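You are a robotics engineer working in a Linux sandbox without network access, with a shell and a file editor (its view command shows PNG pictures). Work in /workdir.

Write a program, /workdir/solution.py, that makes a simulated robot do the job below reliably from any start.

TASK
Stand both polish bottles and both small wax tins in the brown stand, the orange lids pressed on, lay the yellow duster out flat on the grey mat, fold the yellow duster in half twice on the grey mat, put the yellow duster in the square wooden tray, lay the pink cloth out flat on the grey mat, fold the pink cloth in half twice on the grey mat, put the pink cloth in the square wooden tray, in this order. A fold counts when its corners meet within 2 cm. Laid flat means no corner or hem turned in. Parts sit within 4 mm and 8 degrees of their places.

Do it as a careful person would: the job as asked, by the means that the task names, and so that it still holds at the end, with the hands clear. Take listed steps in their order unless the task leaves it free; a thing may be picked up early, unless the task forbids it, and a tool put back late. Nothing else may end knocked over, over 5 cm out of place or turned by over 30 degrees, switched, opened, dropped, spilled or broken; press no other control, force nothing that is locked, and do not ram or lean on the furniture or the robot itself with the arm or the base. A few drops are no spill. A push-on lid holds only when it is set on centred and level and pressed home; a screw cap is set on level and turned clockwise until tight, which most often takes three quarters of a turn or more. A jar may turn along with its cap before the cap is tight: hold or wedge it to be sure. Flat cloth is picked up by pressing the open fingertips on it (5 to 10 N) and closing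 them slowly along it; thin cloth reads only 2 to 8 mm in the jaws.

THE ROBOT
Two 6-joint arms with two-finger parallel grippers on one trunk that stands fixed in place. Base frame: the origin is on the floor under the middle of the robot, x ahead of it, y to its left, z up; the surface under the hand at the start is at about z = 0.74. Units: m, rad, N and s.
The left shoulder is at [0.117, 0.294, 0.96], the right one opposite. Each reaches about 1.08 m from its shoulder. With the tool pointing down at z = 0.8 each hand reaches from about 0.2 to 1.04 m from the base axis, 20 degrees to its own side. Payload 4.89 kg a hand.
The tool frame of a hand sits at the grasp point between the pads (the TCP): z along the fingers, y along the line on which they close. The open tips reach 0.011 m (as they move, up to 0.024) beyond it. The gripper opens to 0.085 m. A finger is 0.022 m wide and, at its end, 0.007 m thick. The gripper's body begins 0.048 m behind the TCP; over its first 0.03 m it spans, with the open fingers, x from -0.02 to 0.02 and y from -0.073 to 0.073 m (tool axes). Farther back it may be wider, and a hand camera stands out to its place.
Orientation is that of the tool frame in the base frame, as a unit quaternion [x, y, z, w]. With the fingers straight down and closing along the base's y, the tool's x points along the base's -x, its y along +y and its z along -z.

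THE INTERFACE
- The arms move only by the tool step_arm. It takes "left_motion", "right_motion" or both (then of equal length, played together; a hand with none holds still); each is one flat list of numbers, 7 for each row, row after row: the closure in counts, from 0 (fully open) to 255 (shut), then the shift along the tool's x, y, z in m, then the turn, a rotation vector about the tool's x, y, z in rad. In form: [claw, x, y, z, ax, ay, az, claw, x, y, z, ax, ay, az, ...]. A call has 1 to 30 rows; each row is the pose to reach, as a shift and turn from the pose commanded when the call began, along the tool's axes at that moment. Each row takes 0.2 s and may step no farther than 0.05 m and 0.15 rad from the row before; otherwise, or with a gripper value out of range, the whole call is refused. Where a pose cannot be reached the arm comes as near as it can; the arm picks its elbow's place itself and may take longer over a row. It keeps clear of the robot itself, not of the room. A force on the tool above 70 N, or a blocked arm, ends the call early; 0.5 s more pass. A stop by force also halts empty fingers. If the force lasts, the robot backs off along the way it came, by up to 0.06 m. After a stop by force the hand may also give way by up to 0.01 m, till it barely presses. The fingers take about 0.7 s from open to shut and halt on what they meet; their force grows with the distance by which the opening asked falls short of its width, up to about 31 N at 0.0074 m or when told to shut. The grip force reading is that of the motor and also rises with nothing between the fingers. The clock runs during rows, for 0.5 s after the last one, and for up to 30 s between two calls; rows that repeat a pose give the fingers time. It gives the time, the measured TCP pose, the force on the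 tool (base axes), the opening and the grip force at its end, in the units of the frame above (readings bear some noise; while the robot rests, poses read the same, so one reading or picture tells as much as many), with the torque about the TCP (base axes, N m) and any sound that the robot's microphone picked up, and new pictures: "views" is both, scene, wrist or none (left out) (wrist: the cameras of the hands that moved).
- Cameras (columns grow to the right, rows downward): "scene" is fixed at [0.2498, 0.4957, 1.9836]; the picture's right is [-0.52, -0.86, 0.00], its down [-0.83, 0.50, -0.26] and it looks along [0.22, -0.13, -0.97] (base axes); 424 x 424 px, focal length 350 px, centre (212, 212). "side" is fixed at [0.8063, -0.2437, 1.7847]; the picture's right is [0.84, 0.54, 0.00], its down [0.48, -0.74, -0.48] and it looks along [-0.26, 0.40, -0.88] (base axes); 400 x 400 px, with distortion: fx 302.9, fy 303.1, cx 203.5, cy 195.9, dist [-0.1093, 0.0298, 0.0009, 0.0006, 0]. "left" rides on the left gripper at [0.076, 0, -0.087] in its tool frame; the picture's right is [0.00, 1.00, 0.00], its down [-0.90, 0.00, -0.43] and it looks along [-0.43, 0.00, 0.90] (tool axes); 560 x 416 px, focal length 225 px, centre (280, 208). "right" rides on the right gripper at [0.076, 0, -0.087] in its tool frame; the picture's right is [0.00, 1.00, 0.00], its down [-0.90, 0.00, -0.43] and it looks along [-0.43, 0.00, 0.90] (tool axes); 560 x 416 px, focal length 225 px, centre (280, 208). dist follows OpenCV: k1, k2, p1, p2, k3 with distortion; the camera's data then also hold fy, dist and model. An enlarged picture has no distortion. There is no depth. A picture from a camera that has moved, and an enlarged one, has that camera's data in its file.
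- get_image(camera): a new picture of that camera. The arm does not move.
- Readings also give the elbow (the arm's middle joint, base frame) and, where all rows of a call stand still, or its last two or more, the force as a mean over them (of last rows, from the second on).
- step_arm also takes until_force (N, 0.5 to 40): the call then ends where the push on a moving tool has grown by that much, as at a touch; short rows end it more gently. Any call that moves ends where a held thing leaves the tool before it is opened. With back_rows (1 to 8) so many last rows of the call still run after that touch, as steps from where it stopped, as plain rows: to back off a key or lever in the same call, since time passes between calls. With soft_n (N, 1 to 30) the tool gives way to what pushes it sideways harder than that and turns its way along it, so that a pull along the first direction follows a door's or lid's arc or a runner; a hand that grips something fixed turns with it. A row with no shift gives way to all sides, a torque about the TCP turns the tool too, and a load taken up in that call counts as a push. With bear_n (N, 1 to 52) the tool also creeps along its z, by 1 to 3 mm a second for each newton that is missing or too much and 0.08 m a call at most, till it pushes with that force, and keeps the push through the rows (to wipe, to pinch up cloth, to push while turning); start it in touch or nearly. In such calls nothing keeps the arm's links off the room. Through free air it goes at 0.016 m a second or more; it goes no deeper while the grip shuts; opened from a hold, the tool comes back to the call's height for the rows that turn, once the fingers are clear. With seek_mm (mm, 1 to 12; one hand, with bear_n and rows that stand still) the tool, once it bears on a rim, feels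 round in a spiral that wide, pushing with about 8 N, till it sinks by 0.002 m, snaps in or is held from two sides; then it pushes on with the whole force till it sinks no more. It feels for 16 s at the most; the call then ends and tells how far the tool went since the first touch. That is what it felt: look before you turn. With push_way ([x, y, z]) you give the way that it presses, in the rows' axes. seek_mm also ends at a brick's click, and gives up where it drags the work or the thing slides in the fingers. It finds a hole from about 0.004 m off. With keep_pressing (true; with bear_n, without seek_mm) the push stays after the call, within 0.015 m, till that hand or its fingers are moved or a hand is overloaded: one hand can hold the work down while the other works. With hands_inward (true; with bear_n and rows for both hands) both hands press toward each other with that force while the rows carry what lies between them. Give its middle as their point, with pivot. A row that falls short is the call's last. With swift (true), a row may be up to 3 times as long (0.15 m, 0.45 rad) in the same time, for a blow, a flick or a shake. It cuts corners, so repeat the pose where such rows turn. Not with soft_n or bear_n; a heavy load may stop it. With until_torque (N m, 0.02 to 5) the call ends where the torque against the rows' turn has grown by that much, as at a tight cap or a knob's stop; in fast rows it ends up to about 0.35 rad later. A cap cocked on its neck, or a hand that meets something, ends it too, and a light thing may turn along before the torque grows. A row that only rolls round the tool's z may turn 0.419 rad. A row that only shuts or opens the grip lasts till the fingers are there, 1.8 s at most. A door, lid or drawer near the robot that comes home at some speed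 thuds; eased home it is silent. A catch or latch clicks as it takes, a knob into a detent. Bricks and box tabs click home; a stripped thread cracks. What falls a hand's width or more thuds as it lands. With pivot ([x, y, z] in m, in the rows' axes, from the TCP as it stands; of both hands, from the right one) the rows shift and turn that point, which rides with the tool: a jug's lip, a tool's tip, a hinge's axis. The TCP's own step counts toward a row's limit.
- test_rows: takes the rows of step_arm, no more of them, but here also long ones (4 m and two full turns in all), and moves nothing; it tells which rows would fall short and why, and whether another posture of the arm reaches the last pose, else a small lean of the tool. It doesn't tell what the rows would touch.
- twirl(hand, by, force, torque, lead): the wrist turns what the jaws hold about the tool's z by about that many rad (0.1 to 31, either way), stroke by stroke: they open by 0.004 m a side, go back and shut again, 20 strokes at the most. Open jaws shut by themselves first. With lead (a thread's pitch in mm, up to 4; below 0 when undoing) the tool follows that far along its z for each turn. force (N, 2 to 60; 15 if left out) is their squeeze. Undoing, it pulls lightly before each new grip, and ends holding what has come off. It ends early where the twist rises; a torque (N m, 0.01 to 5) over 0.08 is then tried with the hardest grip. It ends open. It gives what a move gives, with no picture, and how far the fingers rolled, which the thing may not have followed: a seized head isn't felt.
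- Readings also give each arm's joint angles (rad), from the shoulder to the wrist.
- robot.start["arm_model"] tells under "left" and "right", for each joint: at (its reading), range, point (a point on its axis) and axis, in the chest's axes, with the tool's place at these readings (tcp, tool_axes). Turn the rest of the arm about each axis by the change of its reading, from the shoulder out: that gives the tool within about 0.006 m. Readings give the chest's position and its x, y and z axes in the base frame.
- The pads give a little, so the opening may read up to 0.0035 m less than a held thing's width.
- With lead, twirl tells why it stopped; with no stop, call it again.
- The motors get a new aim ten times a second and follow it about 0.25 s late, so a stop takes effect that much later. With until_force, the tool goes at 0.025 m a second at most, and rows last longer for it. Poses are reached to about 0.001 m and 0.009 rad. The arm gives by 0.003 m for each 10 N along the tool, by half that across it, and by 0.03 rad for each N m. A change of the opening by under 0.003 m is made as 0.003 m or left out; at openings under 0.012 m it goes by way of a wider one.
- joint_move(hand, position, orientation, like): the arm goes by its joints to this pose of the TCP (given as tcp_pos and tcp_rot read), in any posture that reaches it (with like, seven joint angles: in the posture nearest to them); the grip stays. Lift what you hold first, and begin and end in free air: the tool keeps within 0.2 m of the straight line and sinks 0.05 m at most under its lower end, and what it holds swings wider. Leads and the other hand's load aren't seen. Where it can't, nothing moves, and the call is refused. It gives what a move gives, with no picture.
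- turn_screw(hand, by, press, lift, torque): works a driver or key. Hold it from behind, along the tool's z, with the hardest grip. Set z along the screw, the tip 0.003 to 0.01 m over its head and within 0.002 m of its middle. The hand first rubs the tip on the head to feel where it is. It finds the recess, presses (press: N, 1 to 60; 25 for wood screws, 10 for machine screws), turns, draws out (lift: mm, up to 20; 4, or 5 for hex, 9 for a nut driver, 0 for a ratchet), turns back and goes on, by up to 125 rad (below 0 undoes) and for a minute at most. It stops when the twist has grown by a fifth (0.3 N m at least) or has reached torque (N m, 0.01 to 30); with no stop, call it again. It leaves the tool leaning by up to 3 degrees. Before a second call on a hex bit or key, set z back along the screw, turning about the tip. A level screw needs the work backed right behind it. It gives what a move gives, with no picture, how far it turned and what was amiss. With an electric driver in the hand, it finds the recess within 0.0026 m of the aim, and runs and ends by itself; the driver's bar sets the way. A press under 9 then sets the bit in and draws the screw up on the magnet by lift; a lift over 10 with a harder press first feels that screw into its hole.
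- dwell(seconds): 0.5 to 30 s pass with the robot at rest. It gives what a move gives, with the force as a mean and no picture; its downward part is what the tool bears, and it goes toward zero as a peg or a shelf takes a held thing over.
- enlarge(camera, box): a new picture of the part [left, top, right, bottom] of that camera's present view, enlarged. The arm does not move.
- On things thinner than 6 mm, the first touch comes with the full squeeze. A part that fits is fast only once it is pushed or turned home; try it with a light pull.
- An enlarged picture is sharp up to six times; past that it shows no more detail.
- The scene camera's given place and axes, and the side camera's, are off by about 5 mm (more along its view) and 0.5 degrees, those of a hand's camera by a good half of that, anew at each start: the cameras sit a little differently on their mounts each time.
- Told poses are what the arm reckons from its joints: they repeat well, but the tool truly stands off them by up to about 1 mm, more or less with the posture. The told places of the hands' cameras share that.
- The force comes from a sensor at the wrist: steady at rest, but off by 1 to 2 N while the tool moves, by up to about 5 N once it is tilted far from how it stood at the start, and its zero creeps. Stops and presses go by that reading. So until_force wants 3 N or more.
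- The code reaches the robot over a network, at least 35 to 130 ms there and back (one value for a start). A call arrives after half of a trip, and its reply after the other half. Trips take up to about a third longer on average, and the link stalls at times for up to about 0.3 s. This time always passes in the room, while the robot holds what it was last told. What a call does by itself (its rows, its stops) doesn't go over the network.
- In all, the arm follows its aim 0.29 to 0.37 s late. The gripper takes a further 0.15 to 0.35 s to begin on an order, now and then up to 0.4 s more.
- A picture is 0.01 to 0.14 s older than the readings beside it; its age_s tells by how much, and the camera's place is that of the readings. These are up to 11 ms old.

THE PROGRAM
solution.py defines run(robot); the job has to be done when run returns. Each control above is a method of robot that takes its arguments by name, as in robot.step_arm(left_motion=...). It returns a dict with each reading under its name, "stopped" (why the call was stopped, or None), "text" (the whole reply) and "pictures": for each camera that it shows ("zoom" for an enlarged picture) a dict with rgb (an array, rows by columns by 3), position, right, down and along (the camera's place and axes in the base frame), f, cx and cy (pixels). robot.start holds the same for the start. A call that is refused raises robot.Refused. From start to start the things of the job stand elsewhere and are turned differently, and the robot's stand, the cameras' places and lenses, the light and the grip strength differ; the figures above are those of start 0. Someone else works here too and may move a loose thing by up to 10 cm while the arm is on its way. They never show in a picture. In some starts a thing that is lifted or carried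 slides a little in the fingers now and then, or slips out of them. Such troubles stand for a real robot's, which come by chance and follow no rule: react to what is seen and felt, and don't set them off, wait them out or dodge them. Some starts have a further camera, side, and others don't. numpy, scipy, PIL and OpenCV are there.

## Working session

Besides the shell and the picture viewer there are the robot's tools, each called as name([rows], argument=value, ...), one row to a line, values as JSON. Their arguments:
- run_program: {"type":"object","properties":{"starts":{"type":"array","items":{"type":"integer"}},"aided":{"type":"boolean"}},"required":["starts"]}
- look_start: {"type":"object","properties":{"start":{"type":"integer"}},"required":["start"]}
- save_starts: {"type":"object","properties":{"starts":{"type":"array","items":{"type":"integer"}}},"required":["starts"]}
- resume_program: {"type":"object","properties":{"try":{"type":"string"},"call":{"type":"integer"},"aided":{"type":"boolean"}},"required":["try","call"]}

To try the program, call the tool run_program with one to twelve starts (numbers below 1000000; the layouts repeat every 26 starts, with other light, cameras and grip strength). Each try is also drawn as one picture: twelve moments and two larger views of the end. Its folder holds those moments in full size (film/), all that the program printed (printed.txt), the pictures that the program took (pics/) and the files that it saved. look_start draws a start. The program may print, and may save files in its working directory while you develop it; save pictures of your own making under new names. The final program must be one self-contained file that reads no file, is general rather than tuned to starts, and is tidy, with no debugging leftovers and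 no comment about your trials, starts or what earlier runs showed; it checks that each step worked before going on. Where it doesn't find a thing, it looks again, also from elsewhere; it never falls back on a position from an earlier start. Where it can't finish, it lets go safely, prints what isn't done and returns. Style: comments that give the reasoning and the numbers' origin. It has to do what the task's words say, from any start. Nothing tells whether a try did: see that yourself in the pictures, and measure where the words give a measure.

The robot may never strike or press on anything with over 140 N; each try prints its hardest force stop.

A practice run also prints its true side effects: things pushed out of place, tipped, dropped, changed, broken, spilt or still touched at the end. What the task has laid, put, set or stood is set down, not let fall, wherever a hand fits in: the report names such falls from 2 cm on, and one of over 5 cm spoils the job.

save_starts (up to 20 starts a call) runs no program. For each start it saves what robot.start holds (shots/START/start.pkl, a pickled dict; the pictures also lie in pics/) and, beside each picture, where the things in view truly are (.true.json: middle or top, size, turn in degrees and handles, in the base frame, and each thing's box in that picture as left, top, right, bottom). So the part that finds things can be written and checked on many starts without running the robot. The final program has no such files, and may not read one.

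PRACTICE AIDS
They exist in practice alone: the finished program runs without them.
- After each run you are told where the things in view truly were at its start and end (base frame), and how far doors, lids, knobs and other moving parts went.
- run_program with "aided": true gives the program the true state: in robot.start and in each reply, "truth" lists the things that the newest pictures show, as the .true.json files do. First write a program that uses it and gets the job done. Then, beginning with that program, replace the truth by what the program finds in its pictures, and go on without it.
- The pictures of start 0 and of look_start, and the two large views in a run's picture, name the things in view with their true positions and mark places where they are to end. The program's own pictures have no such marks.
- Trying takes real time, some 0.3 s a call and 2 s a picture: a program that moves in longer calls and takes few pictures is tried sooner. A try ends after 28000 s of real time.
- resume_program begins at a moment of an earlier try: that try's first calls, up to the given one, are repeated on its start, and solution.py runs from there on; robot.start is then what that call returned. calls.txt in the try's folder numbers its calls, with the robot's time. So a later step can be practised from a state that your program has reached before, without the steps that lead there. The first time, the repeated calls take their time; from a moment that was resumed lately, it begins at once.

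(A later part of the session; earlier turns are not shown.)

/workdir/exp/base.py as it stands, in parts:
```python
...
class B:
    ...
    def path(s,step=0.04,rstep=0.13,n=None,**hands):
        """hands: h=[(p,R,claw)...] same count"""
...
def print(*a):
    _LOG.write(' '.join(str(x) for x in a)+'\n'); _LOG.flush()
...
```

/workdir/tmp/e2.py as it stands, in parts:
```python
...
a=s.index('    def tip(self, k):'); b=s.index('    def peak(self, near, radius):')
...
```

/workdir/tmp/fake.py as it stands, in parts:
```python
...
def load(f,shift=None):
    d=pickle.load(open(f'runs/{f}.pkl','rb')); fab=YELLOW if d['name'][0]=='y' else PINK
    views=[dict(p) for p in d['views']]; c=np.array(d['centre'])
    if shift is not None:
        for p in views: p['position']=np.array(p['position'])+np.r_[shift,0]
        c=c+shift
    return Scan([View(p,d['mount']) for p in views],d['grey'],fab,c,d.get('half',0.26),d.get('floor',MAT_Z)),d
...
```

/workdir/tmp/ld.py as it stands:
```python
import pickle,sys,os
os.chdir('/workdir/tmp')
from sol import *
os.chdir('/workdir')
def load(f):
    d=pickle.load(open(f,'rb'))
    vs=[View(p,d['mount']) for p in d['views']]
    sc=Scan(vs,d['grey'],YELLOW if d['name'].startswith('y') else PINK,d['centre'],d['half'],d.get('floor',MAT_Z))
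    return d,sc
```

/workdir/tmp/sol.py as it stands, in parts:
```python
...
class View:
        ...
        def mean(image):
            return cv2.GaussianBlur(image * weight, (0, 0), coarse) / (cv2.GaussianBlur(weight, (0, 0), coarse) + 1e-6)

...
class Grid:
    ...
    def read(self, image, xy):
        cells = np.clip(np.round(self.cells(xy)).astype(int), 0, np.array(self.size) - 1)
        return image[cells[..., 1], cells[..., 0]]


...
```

```bash
cd /workdir && grep -c "    @" runs/07*/log.txt | grep -v ":0" | head -40; for d in runs/072_* runs/075_* runs/076_*; do awk -v d=$d '/^FOLD2/{f=1; print d, substr($0,1,70)} /^scan/{if(f)print substr($0,1,60); f=0} f&&/@|lifted|shut/{print}' $d/log.txt; done | head -90; ls runs/078_start241/pics | head -3;  ls runs/078_start241/pics | wc -l
```

```text
runs/070_start157/log.txt:8
runs/071_start157/log.txt:7
runs/072_start158/log.txt:11
runs/072_start159/log.txt:19
runs/072_start160/log.txt:11
runs/072_start161/log.txt:12
runs/072_start163/log.txt:15
runs/072_start166/log.txt:11
runs/072_start167/log.txt:11
runs/072_start174/log.txt:10
runs/072_start175/log.txt:21
runs/072_start176/log.txt:15
runs/072_start179/log.txt:11
runs/072_start183/log.txt:15
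runs/077_start208/log.txt:8
runs/077_start209/log.txt:6
runs/077_start210/log.txt:22
runs/077_start211/log.txt:8
runs/077_start212/log.txt:5
runs/077_start213/log.txt:21
runs/077_start214/log.txt:9
runs/077_start215/log.txt:16
runs/077_start216/log.txt:12
runs/077_start227/log.txt:5
runs/077_start231/log.txt:10
runs/072_start158 FOLD2 hump 0.036 tip 0.85 span 0.108 right -0.04 [array([ 0.01, -0.35]
    @ pressed [[-152, 20, 14], [137, 13, 3], [152, 14, 1], [-146, 21, 1]]
  shut 418.6 [(0.7433, 7.44, 0.0041), (0.7441, 8.14, 0.0041)]
  lifted 420.1 [(0.0041, 13.5), (0.0041, 40.0)]
    @ lifted [[-101, 17, 13], [79, 9, 3], [91, 12, 1], [-98, 18, 1]]
    @ up [[-17, 16, 57], [34, 1, 89], [22, 10, 69], [8, 8, 48]]
    @ laid [[-109, 12, 14], [-67, 14, 1], [-93, 12, 1], [-116, 2, 1]]
scan y 11 448.8 1174 area 0.0244 open 0.28 e1 25 e2 49 [0.31
runs/072_start159 FOLD2 hump 0.036 tip 1.1 span 0.11 right 0.75 [array([ 0.25, -0.25]), 
    @ pressed [[-147, 17, 4], [143, 6, 4], [150, 15, 6], [-144, 23, 5]]
  shut 277.3 [(0.7433, 9.32, 0.0036), (0.7433, 8.19, 0.0128)]
  lifted 278.8 [(0.0036, 28.7), (0.0124, 29.1)]
    @ lifted [[-96, 3, 3], [87, 0, 4], [91, 11, 6], [-94, 8, 3]]
    @ up [[-5, 1, 50], [25, -1, 60], [23, 4, 51], [0, -13, 41]]
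    @ laid [[-100, 2, 6], [-88, 3, 1], [-102, 4, 1], [-109, -6, 4]]
scan y 6 310.8 893 area 0.0230 open 0.26 e1 13 e2 23 [0.0, 0
runs/072_start159 FOLD2 hump 0.05 tip 1.1 span 0.11 right 0.8 [array([ 0.24, -0.25]), ar
    @ pressed [[150, 14, 8], [-141, 12, 9], [-150, 21, 3], [141, 18, 9]]
  shut 636.7 [(0.7428, 9.28, 0.004), (0.7433, 8.35, 0.01)]
  lifted 638.2 [(0.004, 17.7), (0.01, 27.2)]
    @ lifted [[87, 16, 8], [-78, 13, 9], [-87, 21, 3], [79, 19, 8]]
    @ up [[18, 24, 62], [-17, 18, 71], [-8, 21, 51], [14, 19, 64]]
    @ laid [[-82, 20, 1], [-77, 14, 11], [-100, 12, 9], [-85, 19, 2]]
scan p 6 670.7 1995 area 0.0244 open 0.27 e1 16 e2 23 [0.0, 
runs/072_start160 FOLD2 hump 0.05 tip 1.1 span 0.108 right -0.79 [array([-0.  , -0.35]),
    @ pressed [[149, 12, 12], [-132, 9, 15], [-148, 23, 1], [145, 19, 11]]
  shut 445.8 [(0.7423, 8.35, 0.0037), (0.7442, 9.01, 0.0044)]
  lifted 447.3 [(0.0033, 34.6), (0.0044, 36.1)]
    @ lifted [[83, 12, 11], [-72, 2, 14], [-91, 15, 1], [81, 16, 10]]
    @ up [[11, 12, 55], [-19, 3, 65], [0, 8, 38], [10, 15, 56]]
    @ laid [[-68, 17, 1], [-72, 4, 18], [-99, 9, 1], [-82, 18, 1]]
scan y 10 480.1 1343 area 0.0238 open 0.27 e1 23 e2 34 [0.05
runs/072_start163 FOLD2 hump 0.05 tip 1.1 span 0.109 right -0.8 [array([-0.  , -0.35]), 
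    @ pressed [[147, 11, 2], [-138, 6, 17], [-152, 21, 1], [144, 16, 2]]
  shut 342.6 [(0.7426, 8.45, 0.0045), (0.7426, 9.09, 0.0045)]
  lifted 344.1 [(0.0038, 37.8), (0.0045, 37.2)]
    @ lifted [[84, 12, 2], [-76, 4, 17], [-85, 19, 1], [81, 16, 2]]
    @ up [[13, 11, 63], [-20, 1, 67], [-1, 14, 54], [9, 15, 56]]
    @ laid [[-75, 15, 1], [-79, -3, 22], [-87, 10, 3], [-87, 14, 1]]
scan y 8 374.0 1077 area 0.0222 open 0.26 e1 24 e2 27 [0.0, 
runs/072_start166 FOLD2 hump 0.05 tip 0.6 span 0.107 left 0.02 [array([ 0.01, -0.35]), a
    @ pressed [[-146, -27, 4], [141, -15, 9], [145, -16, 12], [-142, -11, 23]]
  shut 598.3 [(0.744, 8.84, 0.0043), (0.7433, 8.32, 0.004)]
  lifted 599.8 [(0.0043, 26.6), (0.004, 25.2)]
    @ lifted [[-82, -22, 1], [75, -18, 9], [64, -29, 7], [-82, -4, 20]]
    @ up [[-1, -17, 51], [13, -13, 56], [12, -32, 78], [-31, 0, 59]]
    @ laid [[-89, -21, 7], [-81, -20, 1], [-59, -34, 1], [-83, -3, 25]]
scan y 15 630.4 1594 area 0.0235 open 0.27 e1 27 e2 45 [0.0,
runs/072_start167 FOLD2 hump 0.05 tip 1.1 span 0.109 left -0.78 [array([ 0.  , -0.35]), 
    @ pressed [[-147, -20, 1], [130, -6, 1], [150, -20, 7], [-140, -20, 14]]
  shut 684.0 [(0.7443, 8.25, 0.0092), (0.7436, 8.27, 0.0035)]
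  lifted 685.6 [(0.0095, 27.6), (0.0035, 28.3)]
    @ lifted [[-88, -16, 1], [67, -5, 1], [84, -21, 10], [-74, -18, 10]]
    @ up [[10, -12, 53], [0, -2, 69], [20, -28, 61], [-10, -24, 70]]
    @ laid [[-96, -12, 1], [-69, -5, 4], [-81, -25, 1], [-74, -18, 16]]
scan y 19 715.0 1910 area 0.0235 open 0.28 e1 26 e2 27 [0.36
runs/072_start174 FOLD2 hump 0.036 tip 1.1 span 0.108 right 0.77 [array([ 0.25, -0.25]),
    @ pressed [[-148, 17, 6], [145, 17, 3], [150, 21, 1], [-146, 24, 8]]
  shut 474.2 [(0.7438, 9.54, 0.0084), (0.745, 7.67, 0.0048)]
  lifted 475.9 [(0.0076, 17.6), (0.0048, 28.1)]
    @ lifted [[-83, 25, 5], [79, 19, 3], [83, 23, 1], [-91, 23, 4]]
    @ up [[-18, 35, 71], [20, 28, 68], [-17, 29, 68], [-14, 17, 36]]
    @ laid [[-88, 33, 9], [-79, 27, 3], [-85, 30, 7], [-116, 17, 4]]
scan y 11 509.3 1441 area 0.0243 open 0.28 e1 33 e2 39 [0.01
runs/072_start175 FOLD2 hump 0.05 tip 1.1 span 0.109 left -0.8 [array([ 0.  , -0.35]), a
    @ pressed [[142, -15, 20], [-148, -19, 4], [-145, -21, 1], [148, -21, 9]]
  shut 305.1 [(0.7445, 8.49, 0.0064), (0.7433, 8.96, 0.004)]
  lifted 307.3 [(0.0048, 24.2), (0.0036, 24.7)]
    @ lifted [[68, -32, 14], [-84, -13, 4], [-92, -12, 1], [82, -30, 5]]
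    @ up [[15, -27, 64], [-6, -14, 56], [-4, -3, 39], [4, -9, 43]]
    @ laid [[-73, -34, 1], [-85, -11, 9], [-100, -1, 3], [-95, -15, 1]]
scan y 6 336.2 1010 area 0.0239 open 0.28 e1 28 e2 43 [0.0, 
runs/072_start175 FOLD2 hump 0.05 tip 1.1 span 0.11 left -1.56 [array([-0.  , -0.35]), a
    @ pressed [[-148, -24, 1], [138, -11, 12], [138, -14, 16], [-146, -20, 8]]
  shut 607.8 [(0.7442, 9.32, 0.0052), (0.744, 9.56, 0.012)]
  lifted 609.3 [(0.0052, 25.4), (0.0104, 21.1)]
    @ lifted [[-82, -24, 1], [74, -14, 12], [73, -17, 16], [-79, -21, 6]]
    @ up [[-2, -17, 51], [18, -10, 61], [24, -18, 61], [-11, -16, 59]]
    @ laid [[-89, -16, 3], [-86, -24, 1], [-78, -19, 1], [-77, -17, 9]]
scan y 13 639.9 1877 area 0.0221 open 0.25 e1 9 e2 14 [0.27,
runs/072_start176 FOLD2 hump 0.036 tip 0.85 span 0.11 right 1.54 [array([ 0.  , -0.35]),
    @ pressed [[152, 19, 2], [-142, 20, 6], [-146, 16, 6], [145, 5, 11]]
  shut 380.8 [(0.744, 7.95, 0.0088), (0.7437, 7.5, 0.006)]
  lifted 382.4 [(0.0075, 21.1), (0.006, 5.6)]
    @ lifted [[86, 23, 2], [-92, 14, 5], [-93, 14, 7], [79, 11, 11]]
    @ up [[-9, 16, 57], [-23, 15, 59], [-22, 19, 62], [-2, 12, 69]]
    @ laid [[-98, 5, 3], [-101, -2, 14], [-95, 6, 15], [-75, 5, 6]]
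scan y 9 416.2 1098 area 0.0229 open 0.27 e1 23 e2 28 [0.0, 
runs/072_start179 FOLD2 hump 0.05 tip 1.1 span 0.107 left -0.79 [array([ 0.  , -0.35]), 
    @ pressed [[-149, -17, 2], [142, -16, 7], [149, -22, 1], [-148, -15, 1]]
000_left.json
000_left.png
000_right.json
328
```

```bash
cd /workdir && export PYTHONPATH=$PYTHONPATH:tmp && cat > tmp/t61.py <<'EOF'
"""fold 2 phases: where does the difference of the halves arise"""
import sys,glob,re,ast,pickle,numpy as np
rot=lambda v,a: np.array([np.cos(a)*v[0]-np.sin(a)*v[1],np.sin(a)*v[0]+np.cos(a)*v[1]])
rows=[]
for run in sys.argv[1:]:
  for d in sorted(glob.glob('runs/%s_*'%run)):
    L=open(d+'/log.txt').read().replace('array','').split('\n'); act=None; upper=None; ph={}
    for l in L:
        if re.match('FOLD',l): act=l.split()[0]; line=l; ph={}
        elif re.match('[A-Z]{3}',l): act=None
        elif l.startswith('    @'): ph[l.split()[1]]=np.array(ast.literal_eval(l[l.index('[['):]),float)
        elif l.startswith('  lifted'): gaps=[round(x[0]*1000,1) for x in ast.literal_eval(l[l.index('['):])]
        elif l.startswith('scan') and '[[' in l:
            c=np.array(ast.literal_eval(l[l.index('[['):])); w=l.split()
            if act:
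                try:
                    p=pickle.load(open('%s/scan_%s%02d.pkl'%(d,w[1],int(w[2])),'rb')); u=np.array(p['open_side'],float); v=np.array([-u[1],u[0]])
                    turn=float(re.search(r'(\S+) \[\(\[',line)[1]); tip=float(re.search(r'tip (\S+)',line)[1])
                except Exception as e: act=None; prev=c; continue
                lead=(prev[:,:2]-prev[:,:2].mean(0))@rot(-u,-turn)>0
                if act=='FOLD1':
                    upper=~lead if lead.sum()==2 else None
                elif upper is not None and lead.sum()==2 and 'lifted' in ph:
                    try: o=[np.flatnonzero((upper==a)&(lead==b))[0] for a,b in ((1,1),(0,1),(0,0),(1,0))]
                    except IndexError: act=None; prev=c; continue
                    q=(c[o,:2]-c[:,:2].mean(0))@u*1000
                    P,Li,La=np.abs(ph['pressed'][o,0]),np.abs(ph['lifted'][o,0]),-ph['laid'][o,0]
                    f=lambda a:'%4d%4d'%(a[2]-a[1],a[3]-a[0])
                    g=lambda a:'%3d'%((a[1]+a[2]-a[0]-a[3])/2)
                    up=-ph['up'][o,2] if 'up' in ph else np.zeros(4)
                    print(d[-12:-9],d[-3:],w[1]+w[2].ljust(2),'tip %.2f'%tip,'pressed',f(P),'lifted',f(Li),'up',f(up),'laid',f(La),'end',f(q),'| g',g(P),g(Li),g(La),g(q),'| drawn',(P-Li).astype(int),gaps)
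                    rows.append([[a[2]-a[1],a[3]-a[0]] for a in (P,Li,La,q)])
            prev=c; act=None
R=np.array(rows,float); print(len(R),'mean',R.mean(0).round(1).tolist(),'sd',R.std(0).round(1).tolist())
for k,n in enumerate(('inner','outer')): print(n,np.corrcoef(R[:,:,k].T).round(2)[3],'sd end-lifted',np.std(R[:,3,k]-R[:,1,k]).round(1),'end-laid',np.std(R[:,3,k]-R[:,2,k]).round(1))
EOF
python tmp/t61.py 072 075 076 077; ls runs/077_start213/peek* | head -20
```

```text
072 158 y11 tip 0.85 pressed   -6  15 lifted    7  22 up   21  32 laid   23  42 end   22  41 | g   4   4  16  15 | drawn [58 61 48 51] [4.1, 4.1]
072 159 y6  tip 1.10 pressed   -6   4 lifted    3   9 up   10  10 laid    7  12 end    7  12 | g   2   1  11  11 | drawn [56 59 50 51] [3.6, 12.4]
072 159 p6  tip 1.10 pressed    9  -9 lifted    8  -9 up   13  -9 laid   15  -5 end   13  -6 | g   0   0  13  12 | drawn [63 62 63 63] [4.0, 10.0]
072 160 y10 tip 1.10 pressed    3 -17 lifted   10 -11 up   18 -10 laid   17   4 end   16   2 | g   6   8  20  20 | drawn [66 64 57 60] [3.3, 4.4]
072 163 y8  tip 1.10 pressed    8  -9 lifted    4  -8 up    2  -4 laid    0   4 end    0   2 | g   5   3  10  10 | drawn [63 63 67 62] [3.8, 4.5]
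072 166 y15 tip 0.60 pressed    5  -3 lifted    7  18 up    5  19 laid    8  24 end    7  23 | g   0   5  14  15 | drawn [81 66 64 60] [4.3, 4.0]
072 167 y19 tip 1.10 pressed   17 -10 lifted   21 -10 up   16  -9 laid   27  -7 end   26  -4 | g  -6  -1   5   4 | drawn [66 63 59 66] [9.5, 3.5]
072 174 y11 tip 1.10 pressed   -4   3 lifted    8   4 up   32  -3 laid   31   9 end   31   9 | g   1   6  17  17 | drawn [66 67 55 65] [7.6, 4.8]
072 175 y6  tip 1.10 pressed   -3   6 lifted   10  16 up    4   8 laid    5  12 end    6  11 | g   1  11  18  18 | drawn [74 66 53 64] [4.8, 3.6]
072 175 y13 tip 1.10 pressed   10   8 lifted    8   6 up   10   2 laid    3  -1 end    3   0 | g   1   2  10   9 | drawn [65 64 66 67] [5.2, 10.4]
072 176 y9  tip 0.85 pressed  -10   1 lifted    6  14 up   -2   7 laid    3  20 end    3  21 | g   1   3  14  14 | drawn [66 66 50 53] [7.5, 6.0]
072 179 y7  tip 1.10 pressed   -1   7 lifted    1  18 up   -4   6 laid   -5  15 end   -5  14 | g   3   7   9   8 | drawn [77 68 66 66] [4.4, 4.0]
072 183 y8  tip 1.10 pressed   13  -9 lifted    2 -21 up    3 -11 laid    3 -14 end    2 -13 | g   1   4  16  17 | drawn [48 45 56 60] [4.9, 6.5]
077 208 y37 tip 0.85 pressed   -7  10 lifted   -6   3 up    0   0 laid   -7  10 end   -7   9 | g   2   3   8   8 | drawn [58 61 60 65] [5.2, 3.6]
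077 210 y15 tip 0.60 pressed   13 -16 lifted   11 -16 up    0   0 laid   19 -12 end   19 -11 | g  -3   1   6   6 | drawn [68 62 64 68] [4.4, 3.6]
077 210 p14 tip 0.60 pressed   -1 -19 lifted   10  -9 up    0   0 laid   14  -5 end   14  -5 | g   3   5  14  13 | drawn [65 63 52 55] [10.4, 3.6]
077 211 y10 tip 1.10 pressed    3   2 lifted  -10 -11 up    0   0 laid   -2   1 end   -2   1 | g   5   1   5   6 | drawn [45 49 62 58] [4.7, 3.6]
077 213 y6  tip 0.85 pressed  -12  -2 lifted  -13  -2 up    0   0 laid  -12  17 end  -11  16 | g   0   2  11  11 | drawn [64 61 62 64] [11.9, 4.6]
077 213 y22 tip 0.85 pressed   -4   9 lifted    3  20 up    0   0 laid   11  48 end   10  47 | g   2   6  20  19 | drawn [61 55 48 50] [6.6, 8.0]
077 214 y17 tip 0.85 pressed  -22  -3 lifted  -26 -20 up    0   0 laid  -14  10 end  -14   8 | g  -3   4  10  11 | drawn [67 66 70 84] [4.0, 4.3]
077 216 y21 tip 0.85 pressed   -7  10 lifted  -13   6 up    0   0 laid  -14  36 end  -11  36 | g   3   6  21  20 | drawn [60 56 62 64] [4.1, 4.1]
21 mean [[-0.1, -1.0], [2.4, 0.9], [6.3, 10.5], [6.2, 10.2]] sd [[9.4, 9.6], [10.4, 13.5], [12.6, 16.3], [12.3, 16.1]]
inner [0.47 0.82 1.   1.  ] sd end-lifted 7.0 end-laid 0.9
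outer [0.71 0.78 1.   1.  ] sd end-lifted 10.0 end-laid 1.0
runs/077_start213/peek_y05_000_pressed.jpg
runs/077_start213/peek_y05_001_lifted.jpg
runs/077_start213/peek_y05_002_laid.jpg
runs/077_start213/peek_y07_003_pressed.jpg
runs/077_start213/peek_y07_004_lifted.jpg
runs/077_start213/peek_y08_005_pressed.jpg
runs/077_start213/peek_y08_006_lifted.jpg
runs/077_start213/peek_y08_007_laid.jpg
runs/077_start213/peek_y09_008_pressed.jpg
runs/077_start213/peek_y09_009_lifted.jpg
runs/077_start213/peek_y21_010_pressed.jpg
runs/077_start213/peek_y21_011_lifted.jpg
runs/077_start213/peek_y21_012_laid.jpg
runs/077_start213/peek_y23_013_pressed.jpg
runs/077_start213/peek_y23_014_lifted.jpg
runs/077_start213/peek_y24_015_pressed.jpg
runs/077_start213/peek_y24_016_lifted.jpg
runs/077_start213/peek_y24_017_laid.jpg
runs/077_start213/peek_y28_018_pressed.jpg
runs/077_start213/peek_y28_019_lifted.jpg
```

```bash
cd /workdir && export PYTHONPATH=$PYTHONPATH:tmp && cat > tmp/t62.py <<'EOF'
"""fold 1: lateral offset against the flat cloth's shear"""
import sys,glob,re,ast,pickle,numpy as np
rot=lambda v,a: np.array([np.cos(a)*v[0]-np.sin(a)*v[1],np.sin(a)*v[0]+np.cos(a)*v[1]])
rows=[]
for run in sys.argv[1:]:
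  for d in sorted(glob.glob('runs/%s_*'%run)):
    L=open(d+'/log.txt').read().replace('array','').split('\n'); act=None; ph={}
    for l in L:
        if re.match('FOLD',l): act=l.split()[0]; line=l; ph={}
        elif re.match('[A-Z]{3}',l): act=None
        elif l.startswith('    @'): ph[l.split()[1]]=np.array(ast.literal_eval(l[l.index('[['):]),float)
        elif l.startswith('  lifted'): gaps=[round(x[0]*1000,1) for x in ast.literal_eval(l[l.index('['):])]
        elif l.startswith('scan') and '[[' in l:
            c=np.array(ast.literal_eval(l[l.index('[['):])); w=l.split()
            if act=='FOLD1':
                try:
                    p=pickle.load(open('%s/scan_%s%02d.pkl'%(d,w[1],int(w[2])),'rb')); u=np.array(p['open_side'],float); v=np.array([-u[1],u[0]])
                    turn=float(re.search(r'(\S+) \[\(\[',line)[1]); tip=float(re.search(r'tip (\S+)',line)[1])
                except Exception as e: act=None; prev=c; continue
                u0=rot(u,-turn); v0=rot(v,-turn)
                P=(prev[:,:2]-prev[:,:2].mean(0))@np.array([u0,v0]).T*1000
                try: o=[np.flatnonzero(((P[:,0]>0)==a)&((P[:,1]>0)==b))[0] for a,b in ((1,0),(1,1),(0,0),(0,1))]   # top-, top+, bottom-, bottom+
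                except IndexError: act=None; prev=c; continue
                P=P[o]; e1=(P[0]+P[1]-P[2]-P[3])/2; e2=(P[1]+P[3]-P[0]-P[2])/2
                shear=e1@e2/np.linalg.norm(e2)
                Q=(c[o,:2])@np.array([u,v]).T*1000; D=Q[:2]-Q[2:]
                s=D[:,1].mean(); hand=np.sign(np.cross(prev[1,:2]-prev[0,:2],prev[2,:2]-prev[1,:2]))
                diag=1 if (o[1]%2==0) else -1
                ex=''
                for k in ('pressed','lifted','up','laid'):
                    if k in ph: A=ph[k][o]; ex+=' %s %3d'%(k,-(A[0,1]+A[1,1]-A[2,1]-A[3,1])/2)
                print(d[-12:-9],d[-3:],w[1]+w[2].ljust(2),'tip %.2f'%tip,'shear %3d s %3d'%(shear,s),'du',D[:,0].round().astype(int),'face %2d diag %2d'%(hand,diag),'z',((prev[o,2]-.742)*1000).astype(int),'pull',(-u).round().astype(int),'turn %.1f'%turn,ex)
                rows.append((shear,s,hand,diag,hand*diag,D[0,0]-D[1,0],turn,tip,D[:,0].mean(),max((prev[o,2]-.742)*1000)))
            prev=c; act=None
R=np.array(rows); R=R[np.abs(R[:,1])<25]; print(len(R),np.corrcoef(R.T)[1].round(2),'sd',R.std(0).round(1),'fit',np.polyfit(R[:,0],R[:,1],1).round(2))
for t in np.unique(R[:,7]): print(t,(R[:,7]==t).sum(),np.median(R[R[:,7]==t,8]))
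EOF
python tmp/t62.py 072 075 076 077 078 2>&1 | grep -v Deprec | cut -c1-170
```

```text
  s=D[:,1].mean(); hand=np.sign(np.cross(prev[1,:2]-prev[0,:2],prev[2,:2]-prev[1,:2]))
numpy/lib/_function_base_impl.py:3065: RuntimeWarning: invalid value encoun
  c /= stddev[:, None]
numpy/lib/_function_base_impl.py:3066: RuntimeWarning: invalid value encoun
  c /= stddev[None, :]
072 158 y9  tip 0.85 shear  10 s  10 du [-1 -1] face -1 diag  1 z [ 1  9  4 12] pull [-1  0] turn 1.5  pressed   6 lifted   8 up   8 laid  10
072 159 y5  tip 1.10 shear   8 s   4 du [-10  -6] face -1 diag  1 z [1 1 1 1] pull [-1  1] turn -0.8  pressed   8 lifted   6 up   3 laid   4
072 159 p5  tip 1.10 shear -14 s  -8 du [-4 -9] face  1 diag -1 z [1 7 1 1] pull [-1  1] turn 0.8  pressed -11 lifted  -9 up -10 laid  -9
072 160 y9  tip 1.10 shear -10 s -10 du [ -7 -14] face  1 diag -1 z [ 9 11  1  9] pull [0 1] turn -0.0  pressed  -3 lifted  -6 up  -6 laid -10
072 161 y6  tip 1.10 shear   8 s   6 du [-8 -2] face -1 diag  1 z [3 1 1 9] pull [-1  1] turn 0.9  pressed   5 lifted   5 up   6 laid   6
072 161 y15 tip 1.10 shear   5 s   2 du [-7 -5] face -1 diag  1 z [5 1 1 5] pull [-1  1] turn -0.8  pressed   4 lifted   5 up   3 laid   2
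072 161 y23 tip 1.10 shear   2 s   0 du [-4 -1] face -1 diag  1 z [5 5 1 6] pull [-1  1] turn -0.8  pressed   0 lifted   2 up   2 laid   0
072 163 y7  tip 1.10 shear  -9 s  -8 du [ -5 -14] face  1 diag -1 z [ 1 15  1  6] pull [0 1] turn 0.0  pressed  -7 lifted  -6 up  -6 laid  -8
072 166 y14 tip 0.85 shear   7 s   3 du [-18   0] face -1 diag  1 z [16 13  8  1] pull [ 0 -1] turn -1.6  pressed   8 lifted   6 up   7 laid   3
072 167 y18 tip 0.85 shear   4 s  13 du [ 0 13] face -1 diag  1 z [ 7  4 16 12] pull [ 0 -1] turn 0.0  pressed   4 lifted   2 up   7 laid  14
072 174 y10 tip 1.10 shear   2 s   3 du [-4 -6] face -1 diag  1 z [ 1  1 13  1] pull [-1  1] turn -0.8  pressed   0 lifted   2 up   1 laid   2
072 175 y5  tip 0.85 shear  -7 s  -4 du [-2 -6] face -1 diag  1 z [ 1 19  9  1] pull [ 0 -1] turn -1.6  pressed  -1 lifted  -2 up  -3 laid  -4
072 175 y12 tip 0.85 shear   8 s   0 du [-3  3] face -1 diag  1 z [ 2 12  9  1] pull [ 0 -1] turn 0.0  pressed  -2 lifted   2 up   2 laid   0
072 176 y7  tip 1.10 shear   9 s   6 du [-15  -4] face -1 diag  1 z [10  1  1  1] pull [-1  1] turn 0.8  pressed   1 lifted   4 up   6 laid   6
072 179 y6  tip 1.10 shear  -3 s  -4 du [ 2 -6] face  1 diag -1 z [ 1  3 11  4] pull [ 0 -1] turn -1.6  pressed   1 lifted  -2 up  -3 laid  -4
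072 183 y7  tip 1.10 shear -11 s -10 du [-4 -9] face  1 diag -1 z [ 1 14  7  1] pull [0 1] turn -1.5  pressed -11 lifted -10 up  -9 laid  -9
077 208 y35 tip 1.10 shear -14 s  -9 du [-6 -8] face  1 diag -1 z [ 1  9 17  1] pull [-1  1] turn -0.8 
077 209 y9  tip 1.10 shear  -8 s  -5 du [-5 -7] face  1 diag -1 z [ 6  1 19 10] pull [0 1] turn -1.6 
077 209 y36 tip 1.10 shear   6 s  10 du [-2  1] face -1 diag  1 z [ 1  1 17 16] pull [0 1] turn 0.0 
077 210 y13 tip 0.85 shear   5 s  15 du [-3 12] face -1 diag  1 z [ 9 16  1 14] pull [-1  0] turn 1.5 
077 210 p12 tip 0.85 shear   4 s   9 du [ 3 -2] face -1 diag  1 z [1 5 1 7] pull [-1  0] turn 1.6 
077 211 y8  tip 1.10 shear   2 s   0 du [-9 -6] face -1 diag  1 z [ 1 11  1  1] pull [-1  1] turn -0.8 
077 211 y40 tip 1.10 shear   8 s   3 du [-12   0] face -1 diag  1 z [ 1  3  6 13] pull [-1  1] turn -0.8 
077 212 y12 tip 1.10 shear  -4 s  -5 du [-7 -1] face  1 diag -1 z [ 7 10 12  6] pull [0 1] turn -0.1 
077 213 y4  tip 1.10 shear  12 s   5 du [-8 -6] face -1 diag  1 z [1 1 1 2] pull [-1  1] turn -0.8 
077 213 y20 tip 1.10 shear  11 s   6 du [-15  -4] face -1 diag  1 z [9 1 1 1] pull [-1  1] turn 0.8 
077 214 y15 tip 1.10 shear  11 s  10 du [-11   8] face -1 diag  1 z [ 4  1  2 19] pull [-1  1] turn -0.8 
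077 215 y6  tip 1.10 shear   4 s   0 du [-11   0] face -1 diag  1 z [1 6 1 1] pull [ 0 -1] turn -1.6 
077 215 y16 tip 1.10 shear -10 s  -7 du [ -3 -10] face  1 diag -1 z [1 2 1 4] pull [0 1] turn -0.0 
077 216 y19 tip 1.10 shear  16 s   8 du [-11  -2] face -1 diag  1 z [16  9  9 13] pull [-1  1] turn 0.8 
077 216 y33 tip 1.10 shear  17 s  10 du [-18   5] face -1 diag  1 z [18  5  1 22] pull [-1  1] turn -0.8 
077 227 y10 tip 0.85 shear -15 s -12 du [13 -6] face  1 diag -1 z [ 3  1 17  3] pull [ 0 -1] turn -0.0 
077 231 y8  tip 1.10 shear -12 s -14 du [ 6 -9] face  1 diag -1 z [ 1  1 14  1] pull [ 0 -1] turn -0.0 
077 231 y23 tip 1.10 shear  -9 s -24 du [  3 -17] face  1 diag -1 z [ 1  1 12 11] pull [0 1] turn 0.1 
078 234 y7  tip 1.10 shear   4 s   1 du [-16  -8] face -1 diag  1 z [1 1 1 1] pull [ 0 -1] turn -1.6 
078 235 y9  tip 1.10 shear  12 s  11 du [-14 -13] face -1 diag  1 z [1 7 1 1] pull [0 1] turn -0.0 
078 235 p5  tip 1.10 shear   3 s   4 du [-4 -3] face -1 diag  1 z [1 4 1 1] pull [0 1] turn 0.0 
078 236 y10 tip 1.10 shear   7 s   9 du [-5 -6] face -1 diag  1 z [2 1 3 5] pull [-1  0] turn 0.0 
078 238 y18 tip 1.10 shear  13 s   7 du [-13  -5] face -1 diag  1 z [14  4 11 14] pull [0 1] turn 0.0 
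078 238 p5  tip 1.10 shear  -6 s  -3 du [-3 -7] face  1 diag -1 z [1 6 1 3] pull [ 0 -1] turn 1.6 
078 239 y7  tip 1.10 shear   6 s   2 du [-13  -6] face -1 diag  1 z [17  4 10 11] pull [ 0 -1] turn 0.1 
078 239 p12 tip 1.10 shear  -8 s  -4 du [ -5 -10] face  1 diag -1 z [ 2  5 14  2] pull [ 0 -1] turn 0.0 
078 241 y7  tip 1.10 shear  11 s   8 du [-5 -3] face -1 diag  1 z [2 1 1 5] pull [ 0 -1] turn 0.1 
078 241 y12 tip 1.10 shear   2 s   0 du [-10  -5] face -1 diag  1 z [1 2 1 1] pull [0 1] turn -1.5 
078 241 y17 tip 1.10 shear   6 s   5 du [-6 -5] face -1 diag  1 z [1 7 1 1] pull [0 1] turn -1.5 
078 242 y10 tip 1.10 shear  -9 s -11 du [ -6 -14] face  1 diag -1 z [6 9 3 1] pull [ 0 -1] turn -1.6 
078 242 p6  tip 1.10 shear -11 s -17 du [-8 -3] face  1 diag -1 z [ 1 18  4  1] pull [ 0 -1] turn -1.5 
078 244 y7  tip 1.10 shear  -8 s  -7 du [-3  6] face  1 diag -1 z [ 1  5 16  8] pull [-1  0] turn -0.0 
078 244 p10 tip 1.10 shear   6 s  12 du [-18 -12] face -1 diag  1 z [ 1 10  1  1] pull [-1  0] turn -0.0 
078 245 y6  tip 1.10 shear  -1 s  -3 du [-6 -5] face  1 diag -1 z [6 1 1 5] pull [-1  0] turn 0.0 
078 245 p10 tip 1.10 shear -11 s  -3 du [-3 -4] face  1 diag -1 z [ 1 19  1  1] pull [-1  0] turn 1.5 
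078 252 y7  tip 1.10 shear   4 s   7 du [-9 -5] face -1 diag  1 z [ 1 14  1  1] pull [ 0 -1] turn 0.0 
078 252 y23 tip 1.10 shear   9 s   4 du [-6 -5] face -1 diag  1 z [ 1  5 14  1] pull [ 0 -1] turn -1.7 
078 253 y4  tip 1.10 shear  -4 s  -7 du [-5 -6] face  1 diag -1 z [1 1 4 1] pull [-1  0] turn 0.0 
078 253 p5  tip 1.10 shear   3 s  -1 du [-10   4] face -1 diag  1 z [1 1 1 1] pull [-1  0] turn -0.1 
078 254 y11 tip 1.10 shear   7 s   8 du [-4 -6] face -1 diag  1 z [1 4 5 5] pull [-1  0] turn -0.1 
078 254 y27 tip 1.10 shear  14 s  22 du [-9 26] face -1 diag  1 z [17  9 14 24] pull [-1  1] turn 0.8 
57 [ 0.86  1.   -0.81  0.81   nan -0.69  0.26 -0.16  0.19  0.02] sd [9.1 8.8 1.  1.  0.  9.5 0.9 0.1 4.4 5.7] fit [ 0.83 -0.42]
0.85 8 0.25
1.1 49 -6.010407640085646
```

```bash
cd /workdir && export PYTHONPATH=$PYTHONPATH:tmp && grep -l "@ risen" runs/*/log.txt | head; grep -h -E "@|shut|TRY|try" runs/070_start157/log.txt runs/071_start157/log.txt | cut -c1-120; cat > tmp/t63.py <<'EOF'
"""shear of near-flat states through the rounds"""
import sys,glob,re,ast,pickle,numpy as np
from collections import defaultdict
D=defaultdict(list)
for run in sys.argv[1:]:
  for d in sorted(glob.glob('runs/%s_*'%run)):
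    L=open(d+'/log.txt').read().replace('array','').split('\n'); s=''; acts=''; last=None; name=None
    for l in L:
        if re.match('ONE|PAIR|DRAG|IRON|NUDGE|FOLD',l): acts+={'ONE':'O','PAI':'W' if 'True' in l else 'P','DRA':'D','IRO':'i','NUD':'N','FOL':'F'}[l[:3]]
        elif l.startswith('scan') and '[[' in l:
            c=np.array(ast.literal_eval(l[l.index('[['):])); w=l.split(); op=float(w[w.index('open')+1])
            if w[1]!=name: name=w[1]; s+=' |'; last=None
            a,b=np.linalg.norm(c[0,:2]-c[2,:2])*1000,np.linalg.norm(c[1,:2]-c[3,:2])*1000
            if op>0.955 and min(a,b)>395:
                x=(a-b)/1.41
                s+=' %s%d'%(acts[-4:],x)
                if last is not None: D[acts if len(acts)==1 else 'many'].append((last,x))
                last=x; acts=''
    print(d[-12:-9],d[-3:],s[:230])
for k,v in D.items():
    v=np.abs(np.array(v)); print(k,len(v),v.mean(0).round(1),'sd change',np.std(v[:,1]-v[:,0]).round(1))
EOF
python tmp/t63.py 077 078
```

```text
runs/065_start157/log.txt
runs/066_start157/log.txt
runs/067_start157/log.txt
runs/068_start157/log.txt
runs/069_start157/log.txt
runs/070_start157/log.txt
runs/071_start157/log.txt
    @ pressed [[-148, 18, 9], [144, 20, 5], [149, 18, 5], [-145, 13, 11]]
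    @ risen [[-119, 19, 9], [114, 18, 4], [119, 17, 4], [-113, 17, 9]]
  shut [(0.7428, 0.0075), (0.7442, 0.0036)]
    @ lifted [[-120, 15, 10], [110, 17, 4], [115, 16, 4], [-113, 14, 10]]
    @ up [[-24, 7, 50], [9, 19, 68], [10, 16, 66], [-23, 17, 71]]
    @ tipped [[-26, -4, 16], [-5, 17, 33], [-5, 15, 29], [-25, 13, 47]]
    @ trail [[-79, -5, 4], [-48, 16, 3], [-48, 14, 1], [-59, 14, 14]]
    @ half [[-102, -5, 10], [-77, 14, 2], [-75, 14, 1], [-76, 15, 7]]
    @ laid [[-139, -1, 9], [-113, 17, 2], [-111, 17, 1], [-112, 16, 14]]
    @ pressed [[-149, 19, 9], [143, 21, 5], [148, 19, 5], [-146, 14, 11]]
    @ risen [[-130, 19, 8], [125, 22, 4], [130, 21, 4], [-127, 14, 10]]
    @ pressed [[-132, 21, 8], [125, 24, 4], [130, 23, 4], [-129, 16, 11]]
    @ risen [[-88, 30, 9], [87, 26, 4], [90, 27, 5], [-83, 25, 9]]
  shut [(0.7434, 0.004), (0.7451, 0.0048)]
    @ lifted [[-84, 32, 8], [82, 24, 3], [85, 25, 4], [-77, 29, 7]]
    @ up [[-11, 24, 57], [14, 24, 65], [15, 26, 66], [-11, 25, 70]]
    @ laid [[-95, 22, 14], [-90, 19, 1], [-83, 24, 1], [-80, 26, 9]]
077 208  | NPPD23 i23 P19 D18 i19 Wi22 D22 D21 i17 W15 i15 W19 D18 ii13 P12 D13 i7 W13 D12 D12 iiD9 P10 D10 i9 W18 D18 i14
077 209  | OPPW16 D15 i8 iiPD21 D19 Dii22 W20 D19 D18 i10 D12 i10 PD19 i6
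077 210  | OPP10 D9 i3 W5 D4 i3 W10 D10 i4 | PONW17 D17 i19 W18 D0 N4
077 211  | NPWP-1 D2 iPDD18 iDii15 P16 i12 D14 D13 ii10 W16 D18 D16 ii16 W21 D22 i19 P7
077 212  | OPP8 D7 i4 D5 W10 D8 D8 i4
077 213  | OW12 PPDD25 i15 i14 W11
077 214  | iiii18 i12 N13 D9 N10 iiDP19 D19
077 215  | OPW5 D4 PPPP14 D10
077 216  | ONPD6 D7 NiW19 D9 N23 i22 iiii15 DDii17
077 220  | PPPW9 D7 i7
077 227  | PPDi18 W20 D21 i14 iiPD21 iiWD18
077 231  | OPW26 D14 D16 i11 PPWP12 D13 i8
078 234  | ONW4 D8 D4 |
078 235  | WDiW11 | FOOW3
078 236  | OPNW9 D6 N6 NW1 D7 |
078 238  | OWPD20 D19 i20 D18 i19 iPDD11 DN12 | FOPP5
078 239  | OPPD9 N5 | iiPW8
078 241  | OPW11 D9 i11 FOPP2 FOPW6
078 242  | WWPD12 D10 N9 | FFOP21 D20 i10
078 244  | ONPD8 D8 | DiWD3 D6
078 245  | ONPW1 |
078 252  | OPPW4 POPD18 iiPD9
078 253  | OP4 | FOPD3
078 254  | ONPD3 D10 D7 i6
i 32 [15.6 12.2] sd change 3.6
P 5 [16.2 13.4] sd change 4.9
D 53 [13.5 12.5] sd change 3.7
many 26 [12.9 15.2] sd change 7.6
W 13 [12.6 15.7] sd change 3.7
N 7 [ 8.5 10.6] sd change 5.0
```

```bash
cd /workdir && export PYTHONPATH=$PYTHONPATH:tmp && sed -n 1,25p tmp/t42.py; cat > tmp/t64.py <<'EOF'
"""ridge pinches: ridge profile against what the jaws read and what came of it"""
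import sys,glob,re,ast,pickle,numpy as np
sys.path.insert(0,'.')
import solution as S
exec(open('tmp/ld.py').read()) if glob.glob('tmp/ld.py') else None
EOF
ls tmp/*.py | tr '\n' ' '
```

```text
"""collect packets with canonical layer order"""
from fake import *
import ast
rot=lambda v,a: turned(np.asarray(v,float),a)
out=[]
for run in sys.argv[2:]:
  for n,d in enumerate(sorted(glob.glob('runs/%s_*'%run))):
    if n%2!=int(sys.argv[1]): continue
    L=open(d+'/log.txt').read().replace('array','').split('\n'); act=None; upper=None; order=None; rec={}; state=0
    for l in L:
        if re.match('FOLD|STOW|SHIFT|ALIGN',l): act=l.split()[0]; line=l; gaps=None
        elif l.startswith('TROUBLE'):
            if act in('FOLD1','FOLD2'): act=None
            elif act: act+='x'
        elif re.match('[A-Z]{3}',l): act=None
        elif l.startswith('  lifted') and act: gaps=[round(x[0]*1000,1) for x in ast.literal_eval(l[l.index('['):])]
        elif l.startswith('scan') and '[[' in l:
            c=np.array(ast.literal_eval(l[l.index('[['):])); w=l.split(); f='%s/scan_%s%02d'%(d[5:],w[1],int(w[2]))
            if act:
                sc,p=load(f); u=np.array(p['open_side'],float)
                if act[:4]=='FOLD':
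                    turn=float(re.search(r'(\S+) \[\(\[',line)[1]); tip=float(re.search(r'tip (\S+)',line)[1])
                    lead=(prev[:,:2]-prev[:,:2].mean(0))@rot(-u,-turn)>0
                if act=='FOLD1':
                    upper=~lead; order=None; flat=(load(pf)[0],prev); first=f
tmp/cache.py tmp/col.py tmp/e1.py tmp/e2.py tmp/e3.py tmp/ed.py tmp/err.py tmp/f2.py tmp/f3.py tmp/f4.py tmp/f5.py tmp/fake.py tmp/g1.py tmp/g2.py tmp/g3.py tmp/inv.py tmp/l2.py tmp/lay.py tmp/ld.py tmp/ls.py tmp/lv.py tmp/m2.py tmp/mkd.py tmp/mont.py tmp/mv.py tmp/pk.py tmp/plot.py tmp/rigdata.py tmp/sn.py tmp/sol.py tmp/st.py tmp/summ.py tmp/sv.py tmp/t1.py tmp/t10.py tmp/t11.py tmp/t2.py tmp/t20.py tmp/t21.py tmp/t22.py tmp/t23.py tmp/t24.py tmp/t25.py tmp/t3.py tmp/t30.py tmp/t31.py tmp/t32.py tmp/t33.py tmp/t34.py tmp/t35.py tmp/t36.py tmp/t37.py tmp/t38.py tmp/t39.py tmp/t4.py tmp/t40.py tmp/t41.py tmp/t42.py tmp/t43.py tmp/t44.py tmp/t45.py tmp/t46.py tmp/t47.py tmp/t48.py tmp/t49.py tmp/t5.py tmp/t50.py tmp/t51.py tmp/t52.py tmp/t53.py tmp/t54.py tmp/t55.py tmp/t56.py tmp/t6.py tmp/t60.py tmp/t61.py tmp/t62.py tmp/t63.py tmp/t64.py tmp/t7.py tmp/t8.py tmp/t9.py tmp/v.py tmp/v3.py tmp/v8.py tmp/walls.py tmp/x.py tmp/zc.py 
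```

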